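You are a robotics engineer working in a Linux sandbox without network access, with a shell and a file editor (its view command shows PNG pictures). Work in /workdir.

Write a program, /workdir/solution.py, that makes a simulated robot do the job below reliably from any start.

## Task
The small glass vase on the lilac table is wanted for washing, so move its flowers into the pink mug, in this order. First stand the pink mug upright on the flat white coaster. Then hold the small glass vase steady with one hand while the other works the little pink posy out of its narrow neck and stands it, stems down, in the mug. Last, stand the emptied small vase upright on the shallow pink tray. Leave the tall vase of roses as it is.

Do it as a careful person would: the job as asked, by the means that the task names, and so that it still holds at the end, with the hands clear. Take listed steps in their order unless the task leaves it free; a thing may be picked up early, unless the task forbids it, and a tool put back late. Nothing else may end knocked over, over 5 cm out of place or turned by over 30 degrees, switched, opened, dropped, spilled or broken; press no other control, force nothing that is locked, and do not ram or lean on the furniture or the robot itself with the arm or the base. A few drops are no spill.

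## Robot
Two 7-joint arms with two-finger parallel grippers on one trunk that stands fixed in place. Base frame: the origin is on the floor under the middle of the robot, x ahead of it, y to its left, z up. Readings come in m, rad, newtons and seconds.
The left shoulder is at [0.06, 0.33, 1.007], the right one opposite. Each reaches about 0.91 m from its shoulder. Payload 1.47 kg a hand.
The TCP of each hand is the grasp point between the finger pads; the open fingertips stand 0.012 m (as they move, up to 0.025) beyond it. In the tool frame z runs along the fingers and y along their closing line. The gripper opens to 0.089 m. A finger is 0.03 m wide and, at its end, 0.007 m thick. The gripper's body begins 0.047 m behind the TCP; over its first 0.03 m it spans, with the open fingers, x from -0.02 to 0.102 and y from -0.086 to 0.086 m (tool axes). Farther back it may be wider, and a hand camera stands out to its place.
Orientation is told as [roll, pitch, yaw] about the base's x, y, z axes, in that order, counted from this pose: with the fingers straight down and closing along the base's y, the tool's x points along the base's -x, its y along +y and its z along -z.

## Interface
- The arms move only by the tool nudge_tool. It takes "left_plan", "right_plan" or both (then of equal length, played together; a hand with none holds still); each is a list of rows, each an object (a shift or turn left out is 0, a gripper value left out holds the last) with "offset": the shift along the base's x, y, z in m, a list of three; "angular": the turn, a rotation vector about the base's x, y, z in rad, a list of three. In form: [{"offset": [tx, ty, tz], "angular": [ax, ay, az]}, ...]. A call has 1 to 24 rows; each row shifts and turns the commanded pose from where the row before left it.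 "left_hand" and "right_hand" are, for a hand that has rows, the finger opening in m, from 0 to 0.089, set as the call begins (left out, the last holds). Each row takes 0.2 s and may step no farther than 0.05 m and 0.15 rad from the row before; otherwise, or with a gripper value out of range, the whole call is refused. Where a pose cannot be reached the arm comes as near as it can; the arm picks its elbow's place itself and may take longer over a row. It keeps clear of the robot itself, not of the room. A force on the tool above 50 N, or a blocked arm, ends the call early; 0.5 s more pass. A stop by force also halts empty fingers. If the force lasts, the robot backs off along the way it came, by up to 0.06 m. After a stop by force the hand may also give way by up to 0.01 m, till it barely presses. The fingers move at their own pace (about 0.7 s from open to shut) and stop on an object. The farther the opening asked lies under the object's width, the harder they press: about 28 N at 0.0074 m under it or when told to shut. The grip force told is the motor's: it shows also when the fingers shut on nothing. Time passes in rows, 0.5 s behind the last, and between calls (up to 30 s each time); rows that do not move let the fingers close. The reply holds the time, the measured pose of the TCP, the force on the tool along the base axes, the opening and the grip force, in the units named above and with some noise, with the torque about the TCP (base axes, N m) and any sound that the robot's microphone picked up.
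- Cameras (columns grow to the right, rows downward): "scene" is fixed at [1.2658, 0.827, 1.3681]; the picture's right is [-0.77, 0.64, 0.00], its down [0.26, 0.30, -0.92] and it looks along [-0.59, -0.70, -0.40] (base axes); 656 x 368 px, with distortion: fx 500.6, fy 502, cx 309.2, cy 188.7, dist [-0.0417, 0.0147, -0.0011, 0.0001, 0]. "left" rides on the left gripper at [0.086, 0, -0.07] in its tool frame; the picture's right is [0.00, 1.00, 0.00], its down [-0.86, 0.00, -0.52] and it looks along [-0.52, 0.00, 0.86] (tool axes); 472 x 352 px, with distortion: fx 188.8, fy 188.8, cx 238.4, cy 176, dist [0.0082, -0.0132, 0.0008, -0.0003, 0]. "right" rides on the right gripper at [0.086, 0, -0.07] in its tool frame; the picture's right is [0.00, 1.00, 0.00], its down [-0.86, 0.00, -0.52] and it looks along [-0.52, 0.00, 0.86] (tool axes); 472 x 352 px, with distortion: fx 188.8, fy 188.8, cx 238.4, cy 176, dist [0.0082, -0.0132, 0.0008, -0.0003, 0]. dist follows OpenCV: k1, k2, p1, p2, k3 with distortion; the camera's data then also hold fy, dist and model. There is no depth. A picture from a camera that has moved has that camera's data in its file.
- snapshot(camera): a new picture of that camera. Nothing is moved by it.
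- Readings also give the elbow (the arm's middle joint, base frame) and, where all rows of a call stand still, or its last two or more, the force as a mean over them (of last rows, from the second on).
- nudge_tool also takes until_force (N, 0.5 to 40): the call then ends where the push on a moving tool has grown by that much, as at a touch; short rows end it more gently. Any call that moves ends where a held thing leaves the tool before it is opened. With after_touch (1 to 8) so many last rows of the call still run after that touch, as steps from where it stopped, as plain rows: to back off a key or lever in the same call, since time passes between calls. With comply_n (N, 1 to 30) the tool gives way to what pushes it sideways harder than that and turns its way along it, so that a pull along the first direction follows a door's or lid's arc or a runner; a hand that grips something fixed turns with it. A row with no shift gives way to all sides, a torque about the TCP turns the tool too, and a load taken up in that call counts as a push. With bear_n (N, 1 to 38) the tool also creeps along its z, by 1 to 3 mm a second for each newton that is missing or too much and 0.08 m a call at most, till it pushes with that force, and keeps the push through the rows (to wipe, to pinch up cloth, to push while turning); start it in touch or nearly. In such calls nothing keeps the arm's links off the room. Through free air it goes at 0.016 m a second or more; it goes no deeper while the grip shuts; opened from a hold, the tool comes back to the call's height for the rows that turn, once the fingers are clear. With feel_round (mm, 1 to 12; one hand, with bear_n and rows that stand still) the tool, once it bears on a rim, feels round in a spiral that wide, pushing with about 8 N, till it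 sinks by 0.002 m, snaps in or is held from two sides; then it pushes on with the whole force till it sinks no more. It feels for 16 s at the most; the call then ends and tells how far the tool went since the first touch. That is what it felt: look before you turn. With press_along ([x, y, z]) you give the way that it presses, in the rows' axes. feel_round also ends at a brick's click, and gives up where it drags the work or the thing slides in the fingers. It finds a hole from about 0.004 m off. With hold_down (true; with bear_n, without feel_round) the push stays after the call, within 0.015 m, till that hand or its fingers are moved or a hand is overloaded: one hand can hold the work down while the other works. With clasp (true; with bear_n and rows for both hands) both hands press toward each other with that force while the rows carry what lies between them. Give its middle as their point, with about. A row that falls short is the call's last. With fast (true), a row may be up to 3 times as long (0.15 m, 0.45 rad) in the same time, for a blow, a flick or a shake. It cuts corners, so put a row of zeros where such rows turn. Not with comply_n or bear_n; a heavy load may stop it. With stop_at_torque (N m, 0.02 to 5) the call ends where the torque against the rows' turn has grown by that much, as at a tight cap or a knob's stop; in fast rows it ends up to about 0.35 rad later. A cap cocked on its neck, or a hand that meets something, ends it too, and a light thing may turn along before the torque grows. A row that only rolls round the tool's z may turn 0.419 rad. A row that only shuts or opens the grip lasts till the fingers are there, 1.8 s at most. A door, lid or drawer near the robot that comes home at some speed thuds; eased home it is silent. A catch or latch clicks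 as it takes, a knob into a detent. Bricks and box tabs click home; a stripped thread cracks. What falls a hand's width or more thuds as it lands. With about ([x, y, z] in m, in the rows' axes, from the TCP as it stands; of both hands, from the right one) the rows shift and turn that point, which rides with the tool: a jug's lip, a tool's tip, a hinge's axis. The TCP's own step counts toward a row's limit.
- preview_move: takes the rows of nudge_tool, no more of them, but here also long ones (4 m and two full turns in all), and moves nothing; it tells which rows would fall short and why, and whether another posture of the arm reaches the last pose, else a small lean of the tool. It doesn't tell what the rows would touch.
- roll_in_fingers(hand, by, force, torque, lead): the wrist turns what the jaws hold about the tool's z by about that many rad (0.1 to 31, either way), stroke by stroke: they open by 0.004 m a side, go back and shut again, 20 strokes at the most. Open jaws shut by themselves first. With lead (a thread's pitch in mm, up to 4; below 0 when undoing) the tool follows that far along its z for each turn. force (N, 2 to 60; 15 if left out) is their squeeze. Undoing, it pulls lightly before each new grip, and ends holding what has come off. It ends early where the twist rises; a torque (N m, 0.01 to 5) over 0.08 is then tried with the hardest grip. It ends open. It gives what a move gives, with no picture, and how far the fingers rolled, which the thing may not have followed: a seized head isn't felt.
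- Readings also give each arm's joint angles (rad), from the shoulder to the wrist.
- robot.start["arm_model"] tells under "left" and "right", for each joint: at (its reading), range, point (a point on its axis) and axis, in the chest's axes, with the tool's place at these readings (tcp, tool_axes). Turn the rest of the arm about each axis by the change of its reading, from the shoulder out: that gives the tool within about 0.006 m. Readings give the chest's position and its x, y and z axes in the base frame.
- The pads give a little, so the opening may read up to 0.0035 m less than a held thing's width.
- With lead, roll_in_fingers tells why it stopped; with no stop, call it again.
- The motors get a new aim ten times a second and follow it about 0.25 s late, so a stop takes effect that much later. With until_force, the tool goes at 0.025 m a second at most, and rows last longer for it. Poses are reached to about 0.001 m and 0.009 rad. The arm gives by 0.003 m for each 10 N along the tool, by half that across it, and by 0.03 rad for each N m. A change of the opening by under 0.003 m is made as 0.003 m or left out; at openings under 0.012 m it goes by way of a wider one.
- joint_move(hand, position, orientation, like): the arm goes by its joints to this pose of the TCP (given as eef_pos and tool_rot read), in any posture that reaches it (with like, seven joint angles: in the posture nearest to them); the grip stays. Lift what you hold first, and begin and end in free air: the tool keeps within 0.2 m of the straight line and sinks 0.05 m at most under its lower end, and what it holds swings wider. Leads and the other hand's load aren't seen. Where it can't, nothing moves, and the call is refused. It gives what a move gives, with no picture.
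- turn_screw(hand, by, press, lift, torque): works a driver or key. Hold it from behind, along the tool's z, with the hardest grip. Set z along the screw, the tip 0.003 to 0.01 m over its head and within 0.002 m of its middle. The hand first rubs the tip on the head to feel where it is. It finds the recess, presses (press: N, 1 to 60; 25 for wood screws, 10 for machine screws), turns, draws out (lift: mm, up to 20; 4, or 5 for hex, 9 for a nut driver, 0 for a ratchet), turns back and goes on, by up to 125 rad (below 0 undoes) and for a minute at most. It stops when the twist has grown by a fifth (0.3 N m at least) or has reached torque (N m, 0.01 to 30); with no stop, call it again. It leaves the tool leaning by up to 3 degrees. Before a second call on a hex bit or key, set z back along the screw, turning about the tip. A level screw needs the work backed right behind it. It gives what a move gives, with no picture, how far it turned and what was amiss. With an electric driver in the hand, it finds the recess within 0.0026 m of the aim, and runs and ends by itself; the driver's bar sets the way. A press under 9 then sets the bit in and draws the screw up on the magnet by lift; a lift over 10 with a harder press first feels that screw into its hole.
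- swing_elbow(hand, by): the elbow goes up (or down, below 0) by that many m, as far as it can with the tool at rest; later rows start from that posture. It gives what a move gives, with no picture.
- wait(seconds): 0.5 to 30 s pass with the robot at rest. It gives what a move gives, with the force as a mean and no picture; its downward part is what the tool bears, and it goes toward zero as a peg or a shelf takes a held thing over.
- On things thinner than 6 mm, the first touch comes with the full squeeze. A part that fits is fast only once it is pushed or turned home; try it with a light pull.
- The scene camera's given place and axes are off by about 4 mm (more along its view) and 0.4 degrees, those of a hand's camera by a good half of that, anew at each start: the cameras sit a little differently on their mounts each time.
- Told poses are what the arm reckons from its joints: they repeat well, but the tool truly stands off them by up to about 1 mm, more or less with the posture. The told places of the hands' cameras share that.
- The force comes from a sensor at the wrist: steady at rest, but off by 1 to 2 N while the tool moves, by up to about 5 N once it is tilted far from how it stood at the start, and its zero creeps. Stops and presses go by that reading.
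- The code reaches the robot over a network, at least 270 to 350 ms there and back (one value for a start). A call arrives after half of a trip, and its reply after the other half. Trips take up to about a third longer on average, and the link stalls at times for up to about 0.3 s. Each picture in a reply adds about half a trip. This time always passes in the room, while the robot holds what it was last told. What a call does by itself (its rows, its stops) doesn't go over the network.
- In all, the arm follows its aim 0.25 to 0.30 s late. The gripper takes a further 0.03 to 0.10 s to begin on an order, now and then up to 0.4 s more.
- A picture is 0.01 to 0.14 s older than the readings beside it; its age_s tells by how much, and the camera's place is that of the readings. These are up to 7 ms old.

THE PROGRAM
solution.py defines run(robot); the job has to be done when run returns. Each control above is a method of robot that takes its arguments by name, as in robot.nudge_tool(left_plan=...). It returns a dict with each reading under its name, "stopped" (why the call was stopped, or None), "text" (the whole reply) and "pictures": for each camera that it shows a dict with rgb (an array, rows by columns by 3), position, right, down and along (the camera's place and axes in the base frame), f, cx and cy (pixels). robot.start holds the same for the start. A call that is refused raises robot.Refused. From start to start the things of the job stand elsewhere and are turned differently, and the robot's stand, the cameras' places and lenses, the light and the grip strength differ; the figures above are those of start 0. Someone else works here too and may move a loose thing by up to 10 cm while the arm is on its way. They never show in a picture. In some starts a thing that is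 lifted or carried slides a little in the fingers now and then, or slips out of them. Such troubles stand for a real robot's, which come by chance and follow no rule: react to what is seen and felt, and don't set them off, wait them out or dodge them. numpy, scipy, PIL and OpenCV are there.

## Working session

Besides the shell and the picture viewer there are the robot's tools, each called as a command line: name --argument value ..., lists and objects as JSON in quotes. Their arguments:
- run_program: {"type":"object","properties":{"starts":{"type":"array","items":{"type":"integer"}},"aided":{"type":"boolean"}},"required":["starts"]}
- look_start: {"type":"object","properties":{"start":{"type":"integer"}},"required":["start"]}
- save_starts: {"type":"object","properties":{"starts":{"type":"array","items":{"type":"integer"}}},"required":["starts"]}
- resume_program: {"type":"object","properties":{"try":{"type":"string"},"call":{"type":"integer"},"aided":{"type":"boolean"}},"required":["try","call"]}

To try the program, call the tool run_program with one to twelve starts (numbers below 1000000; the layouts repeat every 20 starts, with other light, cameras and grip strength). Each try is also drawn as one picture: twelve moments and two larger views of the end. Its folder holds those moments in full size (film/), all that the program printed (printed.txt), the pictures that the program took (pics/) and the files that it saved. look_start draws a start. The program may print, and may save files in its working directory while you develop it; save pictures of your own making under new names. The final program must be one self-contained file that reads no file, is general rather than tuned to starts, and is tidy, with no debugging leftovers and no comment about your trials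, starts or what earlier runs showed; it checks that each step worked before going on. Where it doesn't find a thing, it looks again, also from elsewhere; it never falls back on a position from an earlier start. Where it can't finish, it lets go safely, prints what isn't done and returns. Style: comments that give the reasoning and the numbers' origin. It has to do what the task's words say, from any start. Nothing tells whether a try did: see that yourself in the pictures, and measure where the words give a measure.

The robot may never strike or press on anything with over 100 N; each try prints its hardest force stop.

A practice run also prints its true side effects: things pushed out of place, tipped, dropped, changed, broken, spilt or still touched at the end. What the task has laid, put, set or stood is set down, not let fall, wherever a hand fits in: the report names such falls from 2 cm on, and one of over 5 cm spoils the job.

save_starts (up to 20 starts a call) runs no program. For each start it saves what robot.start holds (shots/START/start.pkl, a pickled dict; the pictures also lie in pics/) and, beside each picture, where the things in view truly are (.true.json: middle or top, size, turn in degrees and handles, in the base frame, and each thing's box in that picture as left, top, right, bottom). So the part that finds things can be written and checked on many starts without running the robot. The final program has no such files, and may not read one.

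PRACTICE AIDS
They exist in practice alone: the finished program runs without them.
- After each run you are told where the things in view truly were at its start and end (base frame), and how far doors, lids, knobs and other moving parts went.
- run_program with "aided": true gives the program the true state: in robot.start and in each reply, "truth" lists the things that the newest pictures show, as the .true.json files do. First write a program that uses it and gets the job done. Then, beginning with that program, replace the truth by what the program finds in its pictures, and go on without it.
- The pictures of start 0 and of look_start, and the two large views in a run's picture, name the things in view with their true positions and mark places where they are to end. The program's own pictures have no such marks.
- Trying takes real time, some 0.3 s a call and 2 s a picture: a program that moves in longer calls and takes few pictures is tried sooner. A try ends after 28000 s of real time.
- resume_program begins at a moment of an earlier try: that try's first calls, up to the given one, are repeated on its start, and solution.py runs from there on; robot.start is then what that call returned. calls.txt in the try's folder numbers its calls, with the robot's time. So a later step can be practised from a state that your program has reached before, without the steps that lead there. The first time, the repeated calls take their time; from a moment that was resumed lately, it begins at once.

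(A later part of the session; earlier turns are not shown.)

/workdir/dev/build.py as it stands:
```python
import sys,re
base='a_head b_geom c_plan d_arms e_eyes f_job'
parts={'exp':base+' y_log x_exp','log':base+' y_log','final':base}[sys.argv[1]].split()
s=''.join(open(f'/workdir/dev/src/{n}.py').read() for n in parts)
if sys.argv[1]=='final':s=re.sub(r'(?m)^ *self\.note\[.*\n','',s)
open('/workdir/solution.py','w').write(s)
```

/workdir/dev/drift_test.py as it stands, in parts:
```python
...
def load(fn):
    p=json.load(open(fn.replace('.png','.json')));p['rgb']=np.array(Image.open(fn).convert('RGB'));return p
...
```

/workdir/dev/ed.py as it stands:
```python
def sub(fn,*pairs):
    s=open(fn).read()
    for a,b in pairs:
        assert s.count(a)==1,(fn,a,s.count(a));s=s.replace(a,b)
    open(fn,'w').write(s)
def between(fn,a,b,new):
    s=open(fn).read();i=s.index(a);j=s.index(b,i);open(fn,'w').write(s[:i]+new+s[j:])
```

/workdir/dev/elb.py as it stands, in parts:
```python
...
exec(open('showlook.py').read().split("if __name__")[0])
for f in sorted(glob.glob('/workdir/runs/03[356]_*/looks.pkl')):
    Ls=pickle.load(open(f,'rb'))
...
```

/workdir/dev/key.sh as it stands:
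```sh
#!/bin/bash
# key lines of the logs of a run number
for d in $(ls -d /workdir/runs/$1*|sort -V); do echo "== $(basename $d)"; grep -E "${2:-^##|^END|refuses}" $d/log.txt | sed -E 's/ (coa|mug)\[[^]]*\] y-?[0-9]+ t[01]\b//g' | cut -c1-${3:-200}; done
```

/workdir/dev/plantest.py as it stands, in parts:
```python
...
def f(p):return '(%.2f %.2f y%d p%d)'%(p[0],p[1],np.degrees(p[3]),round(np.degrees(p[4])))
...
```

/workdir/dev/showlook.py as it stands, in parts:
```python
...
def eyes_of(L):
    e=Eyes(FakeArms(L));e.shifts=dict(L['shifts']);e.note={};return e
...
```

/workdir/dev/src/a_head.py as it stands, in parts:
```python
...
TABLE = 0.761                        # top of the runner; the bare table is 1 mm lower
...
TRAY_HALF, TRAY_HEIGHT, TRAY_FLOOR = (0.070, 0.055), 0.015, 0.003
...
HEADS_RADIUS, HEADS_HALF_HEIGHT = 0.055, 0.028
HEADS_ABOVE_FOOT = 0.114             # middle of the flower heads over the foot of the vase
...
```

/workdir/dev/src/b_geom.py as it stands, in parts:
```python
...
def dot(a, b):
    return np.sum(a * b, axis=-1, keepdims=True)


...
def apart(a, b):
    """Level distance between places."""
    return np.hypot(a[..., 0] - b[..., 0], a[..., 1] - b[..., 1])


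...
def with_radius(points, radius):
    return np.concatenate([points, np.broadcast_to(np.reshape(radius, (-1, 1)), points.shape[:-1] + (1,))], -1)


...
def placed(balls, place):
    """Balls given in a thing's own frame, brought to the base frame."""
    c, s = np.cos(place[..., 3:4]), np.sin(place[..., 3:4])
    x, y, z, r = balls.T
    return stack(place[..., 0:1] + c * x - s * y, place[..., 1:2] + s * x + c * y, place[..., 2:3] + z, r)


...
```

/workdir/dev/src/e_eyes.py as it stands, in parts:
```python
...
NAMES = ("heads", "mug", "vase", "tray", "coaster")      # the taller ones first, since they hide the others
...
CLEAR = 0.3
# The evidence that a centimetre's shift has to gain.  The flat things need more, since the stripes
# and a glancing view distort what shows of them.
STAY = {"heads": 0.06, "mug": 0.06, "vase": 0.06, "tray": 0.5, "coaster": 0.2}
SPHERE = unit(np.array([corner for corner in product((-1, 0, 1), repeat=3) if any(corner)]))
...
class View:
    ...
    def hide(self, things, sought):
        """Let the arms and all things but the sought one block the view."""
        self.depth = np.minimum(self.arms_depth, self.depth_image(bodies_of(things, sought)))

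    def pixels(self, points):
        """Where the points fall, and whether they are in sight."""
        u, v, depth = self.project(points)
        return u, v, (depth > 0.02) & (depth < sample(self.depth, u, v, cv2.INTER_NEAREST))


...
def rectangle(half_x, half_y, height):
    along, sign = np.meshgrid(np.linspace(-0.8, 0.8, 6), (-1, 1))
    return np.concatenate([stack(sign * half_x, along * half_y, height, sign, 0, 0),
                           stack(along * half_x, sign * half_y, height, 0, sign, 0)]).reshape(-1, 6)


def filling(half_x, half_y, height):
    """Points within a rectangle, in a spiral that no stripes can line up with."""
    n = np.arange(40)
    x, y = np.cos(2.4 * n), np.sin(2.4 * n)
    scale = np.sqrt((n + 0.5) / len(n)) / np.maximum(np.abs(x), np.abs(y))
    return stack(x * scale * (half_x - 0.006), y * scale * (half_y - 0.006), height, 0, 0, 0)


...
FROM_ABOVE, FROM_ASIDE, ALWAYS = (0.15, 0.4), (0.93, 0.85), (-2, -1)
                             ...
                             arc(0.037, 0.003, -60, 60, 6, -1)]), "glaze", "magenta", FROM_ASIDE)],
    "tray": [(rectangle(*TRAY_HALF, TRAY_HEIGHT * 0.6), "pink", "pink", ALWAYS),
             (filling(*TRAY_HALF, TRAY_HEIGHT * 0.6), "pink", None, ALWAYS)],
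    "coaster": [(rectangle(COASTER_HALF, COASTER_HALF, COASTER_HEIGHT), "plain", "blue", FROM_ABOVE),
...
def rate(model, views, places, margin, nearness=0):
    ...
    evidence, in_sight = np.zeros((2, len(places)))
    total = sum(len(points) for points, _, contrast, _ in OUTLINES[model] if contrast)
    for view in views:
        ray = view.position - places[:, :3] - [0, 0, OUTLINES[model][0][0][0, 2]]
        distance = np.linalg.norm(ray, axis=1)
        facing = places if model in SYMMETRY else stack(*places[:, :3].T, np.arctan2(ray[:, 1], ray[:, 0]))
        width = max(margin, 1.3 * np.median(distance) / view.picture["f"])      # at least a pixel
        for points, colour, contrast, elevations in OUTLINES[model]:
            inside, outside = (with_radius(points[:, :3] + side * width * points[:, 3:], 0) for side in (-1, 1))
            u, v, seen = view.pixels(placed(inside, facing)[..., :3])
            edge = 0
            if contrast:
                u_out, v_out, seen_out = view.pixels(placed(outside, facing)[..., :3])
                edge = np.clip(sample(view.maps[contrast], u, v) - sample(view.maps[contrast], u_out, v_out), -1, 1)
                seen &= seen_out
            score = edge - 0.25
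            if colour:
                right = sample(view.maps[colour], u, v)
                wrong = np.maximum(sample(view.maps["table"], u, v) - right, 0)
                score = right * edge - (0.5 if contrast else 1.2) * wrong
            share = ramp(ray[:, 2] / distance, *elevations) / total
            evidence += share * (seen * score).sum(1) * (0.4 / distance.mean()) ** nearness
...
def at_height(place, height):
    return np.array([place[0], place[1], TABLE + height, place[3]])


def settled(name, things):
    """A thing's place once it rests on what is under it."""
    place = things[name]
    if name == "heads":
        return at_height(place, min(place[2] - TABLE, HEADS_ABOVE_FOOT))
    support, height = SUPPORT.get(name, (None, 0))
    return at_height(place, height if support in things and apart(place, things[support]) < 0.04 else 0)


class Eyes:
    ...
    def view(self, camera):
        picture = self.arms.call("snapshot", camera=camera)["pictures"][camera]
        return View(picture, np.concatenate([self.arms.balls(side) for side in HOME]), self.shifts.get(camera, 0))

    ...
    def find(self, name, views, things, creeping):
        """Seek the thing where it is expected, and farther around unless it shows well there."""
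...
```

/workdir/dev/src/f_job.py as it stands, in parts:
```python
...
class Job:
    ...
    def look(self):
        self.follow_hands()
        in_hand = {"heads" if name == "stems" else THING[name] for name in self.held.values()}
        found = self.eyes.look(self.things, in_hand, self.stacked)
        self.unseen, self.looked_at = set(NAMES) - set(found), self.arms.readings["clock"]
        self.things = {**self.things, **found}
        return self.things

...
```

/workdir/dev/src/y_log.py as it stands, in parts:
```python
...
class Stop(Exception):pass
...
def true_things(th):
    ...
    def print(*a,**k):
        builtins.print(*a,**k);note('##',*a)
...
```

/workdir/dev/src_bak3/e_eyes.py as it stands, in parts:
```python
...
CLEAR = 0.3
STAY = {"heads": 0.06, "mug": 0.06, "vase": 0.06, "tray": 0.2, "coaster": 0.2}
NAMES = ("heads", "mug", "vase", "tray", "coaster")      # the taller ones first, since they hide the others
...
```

```bash
cd /workdir/dev; export OMP_NUM_THREADS=1 OPENBLAS_NUM_THREADS=1; cat > regress.py <<'E'
import glob,time
exec(open('showlook.py').read().split("if __name__")[0])
def one(f):
    out=[];E=[]
    for i,L in enumerate(pickle.load(open(f,'rb'))[:22]):
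        if len(sys.argv)>2 and not L['stacked']:continue
        e=eyes_of(L);t=time.time();got=e.look(L['expected'],L['in_hand'],L['stacked']);t=time.time()-t
        T=true_things(L['truth']);s=''
        for n in NAMES:
            if n in L['in_hand']:continue
            if n not in got:s+=' %s MISSING'%n;continue
            d=1000*apart(got[n],T[n]);E.append((n,d))
            if d>(30 if n=='heads' else 12):s+=' %s %.0f(was %.0f)'%(n,d,1000*apart(L['got'].get(n,T[n]+1),T[n]))
        if s:out.append('%s:%d%s %.1fs'%(f.split('/')[-2],i,s,t))
    return out,E
if __name__=='__main__':
    from multiprocessing import Pool
    E=[]
    for o,e in Pool(2).imap(one,sorted(glob.glob('/workdir/runs/%s_*/looks.pkl'%sys.argv[1]))):
        E+=e
        for l in o:print(l)
    for n in NAMES:print(n,np.percentile([d for m,d in E if m==n],[50,90,100]).round(1))
E
time python regress.py '03[56]' stacked; python plantest.py | cut -c1-150 | head -8
```

```text
035_start86:11 coaster 12(was 12) 0.1s
035_start86:14 tray 12(was 12) 0.2s
036_start80:15 coaster 12(was 12) 0.2s
036_start80:16 coaster 19(was 18) 0.2s
036_start80:17 coaster 24(was 23) 0.2s
036_start80:18 coaster 23(was 23) 0.1s
036_start80:19 coaster 23(was 23) 0.1s
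036_start90:11 tray 29(was 29) 0.3s
036_start90:12 tray 30(was 30) 0.3s
036_start90:13 heads MISSING tray 30(was 30) 0.3s
036_start90:14 heads MISSING 0.3s
036_start90:15 heads MISSING 0.1s
036_start90:16 heads MISSING 0.1s
036_start90:17 heads MISSING 0.4s
036_start90:18 heads MISSING 0.2s
036_start90:19 heads MISSING 0.2s
036_start90:20 heads MISSING 0.2s
036_start90:21 heads MISSING 0.2s
036_start91:12 tray 13(was 13) 0.2s
036_start91:13 tray 20(was 20) 0.3s
036_start91:14 tray 19(was 19) 0.2s
036_start94:16 coaster 13(was 13) 0.1s
036_start94:18 mug 14(was 13) coaster 17(was 17) 0.3s
036_start95:17 heads 33(was 33) 0.3s
036_start95:18 heads 32(was 32) 0.3s
036_start95:21 heads 32(was 32) 0.3s
036_start97:11 tray MISSING 0.2s
036_start97:13 heads 43(was 43) tray MISSING 0.3s
036_start97:14 heads 44(was 44) 0.3s
036_start97:15 heads 34(was 34) 0.1s
heads [ 9.  23.5 44.4]
mug [ 3.8  7.1 13.6]
vase [2.7 5.2 8.1]
tray [ 2.9 11.1 29.6]
coaster [ 4.2  8.1 23.8]
0 l:mug(0.64 0.02 y42 p55) r:mug(0.61 -0.14 y58 p55) l:vase(0.80 -0.06 y-57 p14) STEADY L-57 R62 in47 tray-28/4 slide:right 1s
1 r:mug(0.71 -0.29 y54 p55) STEADY L-83 R45 in32 tray-83/4 slide:right 0s
2 l:vase(0.58 0.16 y-47 p14) r:mug(0.87 0.02 y43 p30) STEADY L-47 R71 in36 tray-24/4 slide:right 1s
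3 l:vase(0.63 0.06 y-44 p14) r:mug(0.82 -0.06 y39 p55) STEADY L-49 R67 in48 tray-24/4 slide:right 1s
4 l:vase(0.60 0.04 y-58 p14) r:mug(0.78 -0.11 y37 p55) STEADY L-58 R61 in45 tray-84/4 slide:right 1s
5 r:mug(0.71 -0.18 y42 p55) STEADY L-86 R47 in41 tray-24/4 slide:right 0s
6 l:vase(0.63 0.06 y-44 p14) r:mug(0.75 -0.07 y40 p55) STEADY L-49 R67 in49 tray-24/4 slide:right 1s
7 r:mug(0.71 -0.18 y32 p55) STEADY L-86 R47 in41 tray-24/4 slide:right 0s
real	0m10.964s
user	0m18.311s
sys	0m1.896s
```

```bash
cd /workdir/dev; export OMP_NUM_THREADS=1 OPENBLAS_NUM_THREADS=1; cat > traytest.py <<'E'
import glob,time
exec(open('showlook.py').read().split("if __name__")[0])
def one(f):
    E=[];own={}
    for i,L in enumerate(pickle.load(open(f,'rb'))[:22]):
        e=eyes_of(L);views=[e.view(c) for c in('scene','left','right')]
        T=true_things(L['truth']);row=[]
        for k,stay in enumerate((0.1,0.2,0.5)):
            STAY['tray']=stay
            things={n:p for n,p in L['got'].items() if n!='tray'}
            if k in own:things['tray']=own[k]
            for v in views:v.hide(things,'tray')
            p=e.find('tray',views,things,False)
            if p is not None:own[k]=p
            a=abs((own[k][3]-T['tray'][3]+np.pi/2)%np.pi-np.pi/2)
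            row.append(1000*apart(own[k],T['tray'])+100*(a>0.5)+1000*(p is None))
        E.append((f.split('/')[-2],i,row))
    return E
if __name__=='__main__':
    from multiprocessing import Pool
    E=sum(Pool(2).map(one,sorted(glob.glob('/workdir/runs/03[356]_*/looks.pkl'))),[])
    A=np.array([r for _,_,r in E]);print(len(A),'missing',(A>=1000).sum(0));print(np.percentile(A%1000,[50,90,97,100],axis=0).round(1))
    for n,i,r in E:
        if max(np.array(r)%1000)>16:print(n,i,np.round(r).astype(int))
E
python traytest.py | head -40; cp src/e_eyes.py /tmp/e_eyes_before.py; python - <<'E'
from ed import *
sub('src/e_eyes.py',('''            inside, outside = (with_radius(points[:, :3] + side * width * points[:, 3:], 0) for side in (-1, 1))
            u, v, seen = view.pixels(placed(inside, facing)[..., :3])
            edge = 0
            if contrast:
                u_out, v_out, seen_out = view.pixels(placed(outside, facing)[..., :3])
''','''            inside, outside = (placed(with_radius(points[:, :3] + side * width * points[:, 3:], 0), facing)[..., :3]
                               for side in (-1, 1))
            if model == "tray":      # its outline is the foot of the near walls and the top of the far ones
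                rise = np.sign(dot(outside - inside, inside - view.position)) * [0, 0, TRAY_HEIGHT * 0.45]
                inside, outside = inside + rise, outside + rise
            u, v, seen = view.pixels(inside)
            edge = 0
            if contrast:
                u_out, v_out, seen_out = view.pixels(outside)
'''),('''[(rectangle(*TRAY_HALF, TRAY_HEIGHT * 0.6), "pink", "pink", ALWAYS),
             (filling(*TRAY_HALF, TRAY_HEIGHT * 0.6), "pink", None, ALWAYS)]''','''[(rectangle(*TRAY_HALF, TRAY_HEIGHT / 2), "pink", "pink", ALWAYS),
             (filling(*TRAY_HALF, TRAY_HEIGHT / 2), "pink", None, ALWAYS)]'''))
E
echo AFTER; python traytest.py | head -40
```

```text
459 missing [6 5 5]
[[  4.5   4.    3.8]
 [ 11.1  10.4   8.7]
 [ 16.2  16.5  16.5]
 [ 28.5 129.8 129.6]]
033_start62 3 [16 17 18]
033_start62 5 [18 17  5]
033_start62 6 [23 22  4]
033_start62 7 [16 12  4]
033_start66 3 [  7 118 119]
033_start66 14 [16  3  2]
033_start73 6 [16 16 16]
033_start73 8 [17 17 17]
033_start73 10 [ 7 17 17]
033_start73 12 [16 17 17]
033_start73 14 [16 16 16]
033_start73 15 [16 16 16]
033_start73 17 [17 17 17]
033_start73 19 [17 17 17]
033_start73 20 [16 16 17]
033_start78 15 [13  6 19]
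035_start86 2 [28  3  9]
035_start86 3 [21  3  9]
036_start80 9 [16  7  3]
036_start80 10 [1016   12    2]
036_start80 11 [19 12  2]
036_start90 11 [ 21 129 129]
036_start90 12 [ 20 130 130]
036_start90 13 [ 10 130 130]
036_start90 14 [  7 129  10]
036_start91 13 [ 2 20 20]
036_start91 14 [ 2 17 19]
AFTER
459 missing [1 2 7]
[[  4.1   4.    3.8]
 [  7.9   7.4   7.4]
 [ 10.2   9.1   9.9]
 [130.8  14.6  14.7]]
033_start66 11 [129   5   5]
033_start66 12 [130   4   4]
033_start66 13 [131   4   4]
```

```bash
cd /workdir/dev; export OMP_NUM_THREADS=1 OPENBLAS_NUM_THREADS=1; python - <<'E'
from ed import *
sub('src/e_eyes.py',('"tray": 0.5,','"tray": 0.2,'),
('''The flat things need more, since the stripes
# and a glancing view distort what shows of them.''','''The flat things need more, since the stripes
# mimic their edges.'''),
('''    if name == "heads":
        return at_height(place, min(place[2] - TABLE, HEADS_ABOVE_FOOT))
''','''    if name == "heads":      # on the mug's rim they rest a little higher than in the vase
        on_rim = "mug" in things and apart(place, things["mug"]) < HEADS_RADIUS
        return at_height(place, min(place[2] - TABLE, HEADS_ABOVE_FOOT + 0.012 * on_rim))
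'''))
E
cat > headtest.py <<'E'
import glob
exec(open('showlook.py').read().split("if __name__")[0])
def one(f):
    E=[];own=None
    for i,L in enumerate(pickle.load(open(f,'rb'))):
        ex=dict(L['expected'])
        if 'heads' not in ex or 'heads' in L['in_hand'] or 'heads' not in L['got']:continue
        T=true_things(L['truth'])
        if apart(T['heads'],T['mug'])>0.07:continue
        if own is not None:ex['heads']=own
        g=eyes_of(L).look(ex,L['in_hand'],L['stacked']);own=g.get('heads',own)
        E.append((1000*apart(own,T['heads']),1000*apart(L['got']['heads'],T['heads']),1000*apart(own,g['mug']),1000*apart(L['got']['heads'],g['mug'])))
    return E
from multiprocessing import Pool
A=np.array(sum(Pool(2).map(one,sorted(glob.glob('/workdir/runs/03[356]_*/looks.pkl'))),[]));print(len(A));print(np.percentile(A,[50,90,100],axis=0).round())
E
python headtest.py; python build.py log
```

```text
68
[[ 9. 13. 18. 11.]
 [14. 32. 26. 50.]
 [43. 44. 58. 58.]]
```

run_program --starts '[110,114,81,85,87,88,92,96,98,103]' --aided true

```text
start 110: the program ran to its end; ended at 233 s after 140 calls; force stops 0; side effects: none; picture: runs/038_start110/film.png
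truly, at the start (base frame, m): mug middle [0.541, -0.06, 0.808], turned -80.0 degrees; coaster middle [0.874, -0.125, 0.763], turned 53.0 degrees; small glass vase middle [0.75, -0.06, 0.795], turned -90.0 degrees; pink posy middle [0.75, -0.066, 0.835], turned -90.0 degrees; staff mug top [0.538, -0.042, 0.768], turned -80.0 degrees; nib drying tray middle [0.65, 0.12, 0.768], turned -90.0 degrees
truly, at the end (base frame, m): mug middle [0.889, -0.126, 0.812], turned 29.0 degrees; coaster middle [0.885, -0.127, 0.763], turned 58.0 degrees; small glass vase middle [0.647, 0.12, 0.799], turned -117.0 degrees; pink posy middle [0.899, -0.151, 0.86], turned -66.0 degrees; staff mug top [0.873, -0.135, 0.772], turned 29.0 degrees; nib drying tray middle [0.651, 0.12, 0.768], turned -90.0 degrees
Starting over: the vase slipped from the left hand.
Done: the posy stands in the mug on the coaster, and the vase on the tray.

start 114: the program ran to its end; ended at 191 s after 124 calls; force stops 0; side effects: none; picture: runs/038_start114/film.png
truly, at the start (base frame, m): mug middle [0.508, -0.04, 0.808], turned -129.0 degrees; coaster middle [0.802, -0.069, 0.763], turned 104.0 degrees; small glass vase middle [0.75, 0.04, 0.795], turned -90.0 degrees; pink posy middle [0.75, 0.034, 0.835], turned -90.0 degrees; staff mug top [0.519, -0.026, 0.768], turned -129.0 degrees; nib drying tray middle [0.65, 0.22, 0.768], turned -90.0 degrees
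truly, at the end (base frame, m): mug middle [0.811, -0.037, 0.812], turned 39.0 degrees; coaster middle [0.804, -0.041, 0.763], turned 108.0 degrees; small glass vase middle [0.653, 0.221, 0.799], turned -32.0 degrees; pink posy middle [0.785, -0.061, 0.841], turned -100.0 degrees; staff mug top [0.797, -0.048, 0.772], turned 39.0 degrees; nib drying tray middle [0.65, 0.22, 0.768], turned -90.0 degrees
Done: the posy stands in the mug on the coaster, and the vase on the tray.

start 81: the program ran to its end; ended at 198 s after 130 calls; force stops 0; side effects: none; picture: runs/038_start81/film.png
truly, at the start (base frame, m): mug middle [0.584, -0.262, 0.809], turned -1.0 degrees; coaster middle [0.709, -0.283, 0.764], turned -93.0 degrees; small glass vase middle [0.75, -0.06, 0.795], turned -90.0 degrees; pink posy middle [0.75, -0.066, 0.835], turned -90.0 degrees; staff mug top [0.566, -0.262, 0.768], turned -1.0 degrees; nib drying tray middle [0.65, 0.12, 0.768], turned -90.0 degrees
truly, at the end (base frame, m): mug middle [0.718, -0.277, 0.813], turned 32.0 degrees; coaster middle [0.712, -0.279, 0.763], turned -85.0 degrees; small glass vase middle [0.65, 0.117, 0.799], turned -65.0 degrees; pink posy middle [0.696, -0.288, 0.842], turned -138.0 degrees; staff mug top [0.703, -0.286, 0.772], turned 32.0 degrees; nib drying tray middle [0.65, 0.12, 0.768], turned -90.0 degrees
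Starting over: the mug slipped from the right hand.
Starting over: the mug slipped from the right hand.
Starting over: the vase slipped from the left hand.
Done: the posy stands in the mug on the coaster, and the vase on the tray.

start 85: the program ran to its end; ended at 120 s after 77 calls; force stops 0; side effects: none; picture: runs/038_start85/film.png
truly, at the start (base frame, m): mug middle [0.499, -0.074, 0.808], turned 45.0 degrees; coaster middle [0.709, -0.182, 0.764], turned -93.0 degrees; small glass vase middle [0.75, 0.04, 0.795], turned -90.0 degrees; pink posy middle [0.75, 0.034, 0.835], turned -90.0 degrees; staff mug top [0.486, -0.087, 0.768], turned 45.0 degrees; nib drying tray middle [0.65, 0.22, 0.768], turned -90.0 degrees
truly, at the end (base frame, m): mug middle [0.716, -0.184, 0.813], turned 26.0 degrees; coaster middle [0.709, -0.183, 0.763], turned -93.0 degrees; small glass vase middle [0.649, 0.209, 0.799], turned -34.0 degrees; pink posy middle [0.701, -0.213, 0.851], turned 175.0 degrees; staff mug top [0.7, -0.19, 0.772], turned 26.0 degrees; nib drying tray middle [0.65, 0.22, 0.768], turned -90.0 degrees
Done: the posy stands in the mug on the coaster, and the vase on the tray.

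start 87: the program ran to its end; ended at 128 s after 78 calls; force stops 0; side effects: none; picture: runs/038_start87/film.png
truly, at the start (base frame, m): mug middle [0.551, -0.084, 0.808], turned 126.0 degrees; coaster middle [0.709, -0.182, 0.764], turned -92.0 degrees; small glass vase middle [0.75, 0.04, 0.795], turned -90.0 degrees; pink posy middle [0.75, 0.034, 0.835], turned -90.0 degrees; staff mug top [0.561, -0.098, 0.768], turned 126.0 degrees; nib drying tray middle [0.65, 0.22, 0.768], turned -90.0 degrees
truly, at the end (base frame, m): mug middle [0.717, -0.181, 0.813], turned 33.0 degrees; coaster middle [0.709, -0.183, 0.763], turned -92.0 degrees; small glass vase middle [0.651, 0.223, 0.799], turned -25.0 degrees; pink posy middle [0.677, -0.193, 0.852], turned -103.0 degrees; staff mug top [0.702, -0.191, 0.772], turned 33.0 degrees; nib drying tray middle [0.649, 0.22, 0.768], turned -91.0 degrees
Done: the posy stands in the mug on the coaster, and the vase on the tray.

start 88: the program ran to its end; ended at 169 s after 103 calls; force stops 0; side effects: none; picture: runs/038_start88/film.png
truly, at the start (base frame, m): mug middle [0.498, 0.118, 0.808], turned -155.0 degrees; coaster middle [0.674, -0.084, 0.764], turned 89.0 degrees; small glass vase middle [0.75, 0.14, 0.795], turned -90.0 degrees; pink posy middle [0.75, 0.134, 0.835], turned -90.0 degrees; staff mug top [0.514, 0.126, 0.768], turned -155.0 degrees; nib drying tray middle [0.65, 0.32, 0.768], turned -90.0 degrees
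truly, at the end (base frame, m): mug middle [0.673, -0.081, 0.813], turned 91.0 degrees; coaster middle [0.672, -0.086, 0.763], turned 88.0 degrees; small glass vase middle [0.653, 0.326, 0.799], turned -16.0 degrees; pink posy middle [0.684, -0.125, 0.85], turned -55.0 degrees; staff mug top [0.674, -0.098, 0.772], turned 91.0 degrees; nib drying tray middle [0.65, 0.32, 0.768], turned -91.0 degrees
Done: the posy stands in the mug on the coaster, and the vase on the tray.

start 92: the program ran to its end; ended at 169 s after 102 calls; force stops 0; side effects: none; picture: runs/038_start92/film.png
truly, at the start (base frame, m): mug middle [0.506, -0.014, 0.808], turned 86.0 degrees; coaster middle [0.637, -0.003, 0.763], turned -104.0 degrees; small glass vase middle [0.75, 0.09, 0.795], turned -90.0 degrees; pink posy middle [0.75, 0.084, 0.835], turned -90.0 degrees; staff mug top [0.505, -0.032, 0.768], turned 86.0 degrees; nib drying tray middle [0.65, 0.27, 0.768], turned -90.0 degrees
truly, at the end (base frame, m): mug middle [0.642, -0.001, 0.812], turned 49.0 degrees; coaster middle [0.638, -0.001, 0.763], turned -105.0 degrees; small glass vase middle [0.654, 0.283, 0.799], turned -68.0 degrees; pink posy middle [0.62, -0.02, 0.841], turned -164.0 degrees; staff mug top [0.63, -0.015, 0.772], turned 49.0 degrees; nib drying tray middle [0.65, 0.27, 0.768], turned -90.0 degrees
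Done: the posy stands in the mug on the coaster, and the vase on the tray.

start 96: the program ran to its end; ended at 161 s after 101 calls; force stops 0; side effects: none; picture: runs/038_start96/film.png
truly, at the start (base frame, m): mug middle [0.649, -0.093, 0.808], turned -57.0 degrees; coaster middle [0.703, -0.278, 0.764], turned -15.0 degrees; small glass vase middle [0.8, -0.06, 0.795], turned -90.0 degrees; pink posy middle [0.8, -0.066, 0.835], turned -90.0 degrees; staff mug top [0.639, -0.078, 0.768], turned -57.0 degrees; nib drying tray middle [0.7, 0.12, 0.768], turned -90.0 degrees
truly, at the end (base frame, m): mug middle [0.705, -0.278, 0.813], turned 42.0 degrees; coaster middle [0.699, -0.279, 0.763], turned 3.0 degrees; small glass vase middle [0.695, 0.123, 0.799], turned -114.0 degrees; pink posy middle [0.684, -0.301, 0.842], turned -62.0 degrees; staff mug top [0.691, -0.29, 0.772], turned 42.0 degrees; nib drying tray middle [0.7, 0.12, 0.768], turned -91.0 degrees
truly, parts that move: lilac table near leaf first support bar slides from 0 (shut) to 420 (open) mm: 0 at the start, 0 to 0 on the way, 0 at the end; lilac table near leaf second support bar slides from 0 (shut) to 420 (open) mm: 0 at the start, 0 to 0 on the way, 0 at the end
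Done: the posy stands in the mug on the coaster, and the vase on the tray.

start 98: the program ran to its end; ended at 163 s after 103 calls; force stops 0; side effects: none; picture: runs/038_start98/film.png
truly, at the start (base frame, m): mug middle [0.547, -0.142, 0.809], turned 155.0 degrees; coaster middle [0.786, -0.064, 0.763], turned 91.0 degrees; small glass vase middle [0.75, 0.04, 0.795], turned -90.0 degrees; pink posy middle [0.75, 0.034, 0.835], turned -90.0 degrees; staff mug top [0.564, -0.15, 0.768], turned 155.0 degrees; nib drying tray middle [0.65, 0.22, 0.768], turned -90.0 degrees
truly, at the end (base frame, m): mug middle [0.8, -0.057, 0.812], turned 43.0 degrees; coaster middle [0.789, -0.065, 0.763], turned 91.0 degrees; small glass vase middle [0.648, 0.224, 0.799], turned -22.0 degrees; pink posy middle [0.803, -0.065, 0.839], turned -56.0 degrees; staff mug top [0.787, -0.069, 0.772], turned 43.0 degrees; nib drying tray middle [0.65, 0.22, 0.768], turned -90.0 degrees
Done: the posy stands in the mug on the coaster, and the vase on the tray.

start 103: the program ran to its end; ended at 156 s after 103 calls; force stops 0; side effects: none; picture: runs/038_start103/film.png
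truly, at the start (base frame, m): mug middle [0.503, -0.165, 0.809], turned 151.0 degrees; coaster middle [0.821, -0.059, 0.763], turned 99.0 degrees; small glass vase middle [0.75, 0.04, 0.795], turned -90.0 degrees; pink posy middle [0.75, 0.034, 0.835], turned -90.0 degrees; staff mug top [0.519, -0.174, 0.768], turned 151.0 degrees; nib drying tray middle [0.65, 0.22, 0.768], turned -90.0 degrees
truly, at the end (base frame, m): mug middle [0.825, -0.054, 0.812], turned 42.0 degrees; coaster middle [0.822, -0.06, 0.763], turned 100.0 degrees; small glass vase middle [0.645, 0.223, 0.799], turned -20.0 degrees; pink posy middle [0.813, -0.09, 0.851], turned -59.0 degrees; staff mug top [0.812, -0.066, 0.772], turned 42.0 degrees; nib drying tray middle [0.65, 0.22, 0.768], turned -90.0 degrees
Done: the posy stands in the mug on the coaster, and the vase on the tray.
```

```bash
cd /workdir/dev; python creep.py 038 | cut -c1-170; ./key.sh 038 "^END|refuses|MISSING|BAD" 140 | head -60; sed -n '/pull_posy_out/,$p' /workdir/runs/038_start110/log.txt | cut -c1-240
```

```text
038_103 at(821 -59) h42 rel57 off[-12 2]: 11s c[0 0]+0° o[-12 2] 20s c[0 0]+0° o[-12 2] 39s c[0 0]+0° o[-12 2] 50s c[0 0]+0° o[-12 2] 80s c[0 0]+0° o[-12 2]
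038_110 at(874 -125) h24 rel29 off[-14 -1]: 13s c[0 0]+0° o[-14 -1] 22s c[0 0]+0° o[-14 -1] 36s c[-10 1]+2° o[-15 -1] 51s c[-17 5]+4° o[-15 -3] 82s c[-26 14]+5° o[-15 -2]
038_114 at(802 -69) h37 rel67 off[-9 -2]: 12s c[0 0]+0° o[-9 -2] 21s c[0 0]+0° o[-9 -2] 35s c[1 10]+2° o[-11 -3] 50s c[2 23]+4° o[-11 -2] 81s c[2 26]+4° o[-11 -2]
038_81 at(713 -279) h28 rel63 off[-12 0]: 15s c[0 0]+0° o[-12 0] 20s c[0 0]+0° o[-12 0] 36s c[0 0]+0° o[-12 0] 53s c[0 0]+0° o[-12 0] 85s c[0 0]+0° o[-12 0]
038_85 at(709 -182) h25 rel62 off[-10 -2]: 13s c[0 0]+0° o[-10 -2] 20s c[0 0]+0° o[-10 -2] 38s c[0 0]+0° o[-10 -2] 54s c[0 0]+0° o[-13 -4] 82s c[0 0]+0° o[-13 -4]
038_87 at(709 -182) h33 rel55 off[-12 -2]: 10s c[0 0]+0° o[-12 -2] 22s c[0 0]+0° o[-12 -2] 38s c[0 0]+0° o[-12 -2] 53s c[0 0]+0° o[-12 -2] 83s c[0 0]+0° o[-12 -2]
038_88 at(674 -84) h92 rel87 off[-12 0]: 13s c[0 0]+0° o[-12 0] 21s c[0 0]+0° o[-12 0] 35s c[0 0]+0° o[-12 0] 50s c[0 0]+0° o[-15 1] 85s c[-3 -2]-1° o[-13 -2]
038_92 at(637 -3) h52 rel24 off[-16 -4]: 10s c[0 0]+0° o[-16 -4] 21s c[0 0]+0° o[-16 -4] 37s c[0 0]+0° o[-16 -4] 52s c[0 0]+0° o[-16 -4] 81s c[0 0]+0° o[-14 -1]
038_96 at(703 -278) h24 rel51 off[-14 -2]: 14s c[0 0]+0° o[-14 -2] 21s c[0 0]+0° o[-14 -2] 37s c[-3 0]+10° o[-14 -5] 54s c[-4 -1]+15° o[-12 -6] 80s c[-4 -1]+15° o[-12 -6]
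038_98 at(786 -64) h44 rel47 off[-4 -3]: 14s c[3 -1]+0° o[-6 0] 20s c[3 -1]+0° o[-6 0] 35s c[3 -1]+0° o[-6 0] 52s c[3 -1]+0° o[-6 0] 81s c[3 -1]+0° o[-6 0]
== 038_start81
END coaster drift 5 mug-coa 13 posy tilt 5 posy-mug 6 vase-tray 3 vase tilt 1
== 038_start85
look 5  h 1,8 m* 1,0 v -0,-1 t -1,-14 BAD c 0,-1
look 6  h -7,23 m* 1,0 v -0,-1 t -1,-16 BAD c 0,-1
END coaster drift 1 mug-coa 14 posy tilt 7 posy-mug 21 vase-tray 11 vase tilt 1
== 038_start87
END coaster drift 1 mug-coa 12 posy tilt 4 posy-mug 24 vase-tray 4 vase tilt 1
== 038_start88
look 2  h -2,13 m -1,6 v 1,2 tray MISSING c 2,2
look 3  h 7,13 m -1,6 v* -1,1 tray MISSING c 2,3
END coaster drift 3 mug-coa 14 posy tilt 6 posy-mug 27 vase-tray 7 vase tilt 1
== 038_start92
look 10  h 6,11 m* 1,3 v -1,2 tray MISSING c -1,-2
look 13  h -3,-7 m 0,6 v* -0,1 tray MISSING c -2,1
END coaster drift 2 mug-coa 17 posy tilt 5 posy-mug 11 vase-tray 14 vase tilt 1
== 038_start96
END coaster drift 4 mug-coa 14 posy tilt 3 posy-mug 12 vase-tray 6 vase tilt 1
== 038_start98
END coaster drift 3 mug-coa 6 posy tilt 4 posy-mug 18 vase-tray 4 vase tilt 1
== 038_start103
look 3  h -6,9 m -2,3 v* -2,2 tray MISSING c -2,4
END coaster drift 1 mug-coa 13 posy tilt 1 posy-mug 23 vase-tray 6 vase tilt 1
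== 038_start110
look 13  h -7,26 m* 4,3 v -0,3 t -7,-16 BAD c 1,-1
look 14  h 4,13 m 1,-4 v* -1,3 t -3,-18 BAD c -3,-9
look 15  h* -17,-7 m 1,-6 v* -1,3 t -7,-18 BAD c -3,-10
look 16  h 32,-7 BAD m 0,-3 v* -1,3 t 1,1 c -4,-6
look 17  h 35,-5 BAD m 2,-1 v* 0,3 t -4,2 c -3,-5
look 18  h 36,-3 BAD m 2,2 -9° v -1,-2 t -3,-5 c -2,-2
look 19  h 34,2 BAD m 1,2 -9° v -0,-3 t -2,-5 c -3,-2
look 20  h 43,-10 BAD m 4,3 -13° v 0,-4 t -1,-5 c -1,-1
look 21  h 35,-7 BAD m 1,1 -10° v -1,-3 t -1,-5 c -3,-4
END coaster drift 11 mug-coa 15 posy tilt 49 posy-mug 31 vase-tray 4 vase tilt 1
== 038_start114
END coaster drift 28 mug-coa 11 posy tilt 6 posy-mug 16 vase-tray 3 vase tilt 1
88 142s pull_posy_out/approach r (745 5 1000 y58 p0) o62 F[0, 0, 0]
89 144s pull_posy_out/approach r (744 4 843 y58 p0) o62 F[0, 0, 0] mug[863 -123 813] y27 t0 coa[860 -123 763] y56 t0 REL(f86 s12 u-6) t23
look 14  h 4,13 m 1,-4 v* -1,3 t -3,-18 BAD c -3,-9
93 150s move_posy/pull_posy_out r (792 90 845 y58 p-0) o62 F[0, 0, 0] mug[861 -120 813] y27 t0 coa[857 -120 763] y57 t0 vase[786 75 797] y-100 t5 posy[804 89 845] y-44 t31 REL(f7 s5 u0) t31
94 153s pull_posy_out/fingers r (792 90 847 y58 p-0) o17 F[0, -1, 3] vase[786 76 797] y-101 t9 posy[809 106 854] y-35 t41 REL(f23 s-0 u7) t41
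95 158s pull_posy_out/carry r (785 71 923 y58 p0) o16 F[0, 0, 0] mug[858 -117 813] y27 t0 vase[786 75 796] y-101 t3 posy[804 89 928] y-31 t22 REL(f25 s0 u5) t22
96 161s stand_posy_in_mug/carry r (840 -141 955 y43 p-0) o16 F[0, 1, 0] coa[852 -115 763] y56 t0 posy[863 -128 961] y-47 t22 REL(f25 s-0 u6) t22
   snap  mug[855 -115 812] y27 t0
look 15  h* -17,-7 m 1,-6 v* -1,3 t -7,-18 BAD c -3,-10
100 166s release_posy/carry r (822 -141 877 y43 p0) o15 F[0, 1, 0] mug[852 -110 812] y28 t0 coa[848 -111 763] y58 t0 posy[845 -127 883] y-49 t17 REL(f27 s-0 u6) t17
101 168s release_posy/fingers r (822 -140 877 y43 p0) o55 F[0, 0, 0] posy[858 -134 861] y-91 t47 REL(f35 s15 u-16) t47
102 170s release_posy/fingers r (822 -140 877 y43 p0) o89 F[0, 0, 1] posy[861 -134 861] y-75 t50 REL(f36 s16 u-16) t50
103 172s release_posy/straddle r (822 -140 850 y43 p0) o89 F[0, 0, 0] REL(f35 s16 u11) t49
104 175s leave/let_go r (753 -205 850 y43 p0) o89 F[0, 0, 1] REL(f130 s16 u11) t49
105 178s leave/go_home r (430 -270 1039 y31 p36) o89 F[0, 0, 0]
look 16  h 32,-7 BAD m 0,-3 v* -1,3 t 1,1 c -4,-6
110 184s deliver/carry l (650 133 843 y-83 p7) o56 F[-2, 1, -4] vase[651 118 834] y-116 t3
look 17  h 35,-5 BAD m 2,-1 v* 0,3 t -4,2 c -3,-5
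114 187s set_down/carry l (644 134 842 y-84 p6) o56 F[-3, 1, -4] vase[646 119 833] y-116 t3
115 191s set_down/lower_until_touch l (646 135 808 y-83 p7) o56 F[-3, 1, -4] STOP:touch vase[647 119 800] y-117 t0
116 192s let_go/fingers l (646 135 808 y-83 p7) o89 F[-3, 1, -3]
117 196s leave/let_go l (637 215 834 y-83 p7) o89 F[-3, 1, -3]
118 199s leave/go_home l (430 269 1040 y-32 p36) o89 F[-2, -1, -1]
look 18  h 36,-3 BAD m 2,2 -9° v -1,-2 t -3,-5 c -2,-2
123 204s take/approach r (755 -162 999 y29 p0) o89 F[0, 0, 0]
look 19  h 34,2 BAD m 1,2 -9° v -0,-3 t -2,-5 c -3,-2
127 208s take/approach r (755 -162 827 y30 p-0) o89 F[0, 0, 1]
look 20  h 43,-10 BAD m 4,3 -13° v 0,-4 t -1,-5 c -1,-1
131 212s slide_coaster_back/take r (796 -139 824 y30 p0) o89 F[0, 0, 0]
132 215s take/straddle r (830 -119 825 y29 p0) o89 F[0, 0, 0]
133 217s take/fingers r (830 -119 825 y29 p0) o77 F[0, 0, 0] mug[851 -107 812] y29 t0 posy[861 -132 860] y-66 t49
134 222s slide_coaster_back/carry r (868 -138 825 y30 p-0) o77 F[-2, 1, 3] mug[889 -126 812] y29 t0 coa[885 -127 763] y58 t0 posy[899 -151 860] y-66 t49
135 224s let_go/fingers r (868 -138 824 y30 p0) o89 F[0, 0, 0]
136 227s leave/let_go r (794 -180 824 y30 p-0) o89 F[0, 0, 0]
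137 231s leave/go_home r (431 -270 1040 y32 p36) o89 F[0, 0, 0]
look 21  h 35,-7 BAD m 1,1 -10° v -1,-3 t -1,-5 c -3,-4
## Done: the posy stands in the mug on the coaster, and the vase on the tray.
END coaster drift 11 mug-coa 15 posy tilt 49 posy-mug 31 vase-tray 4 vase tilt 1
```

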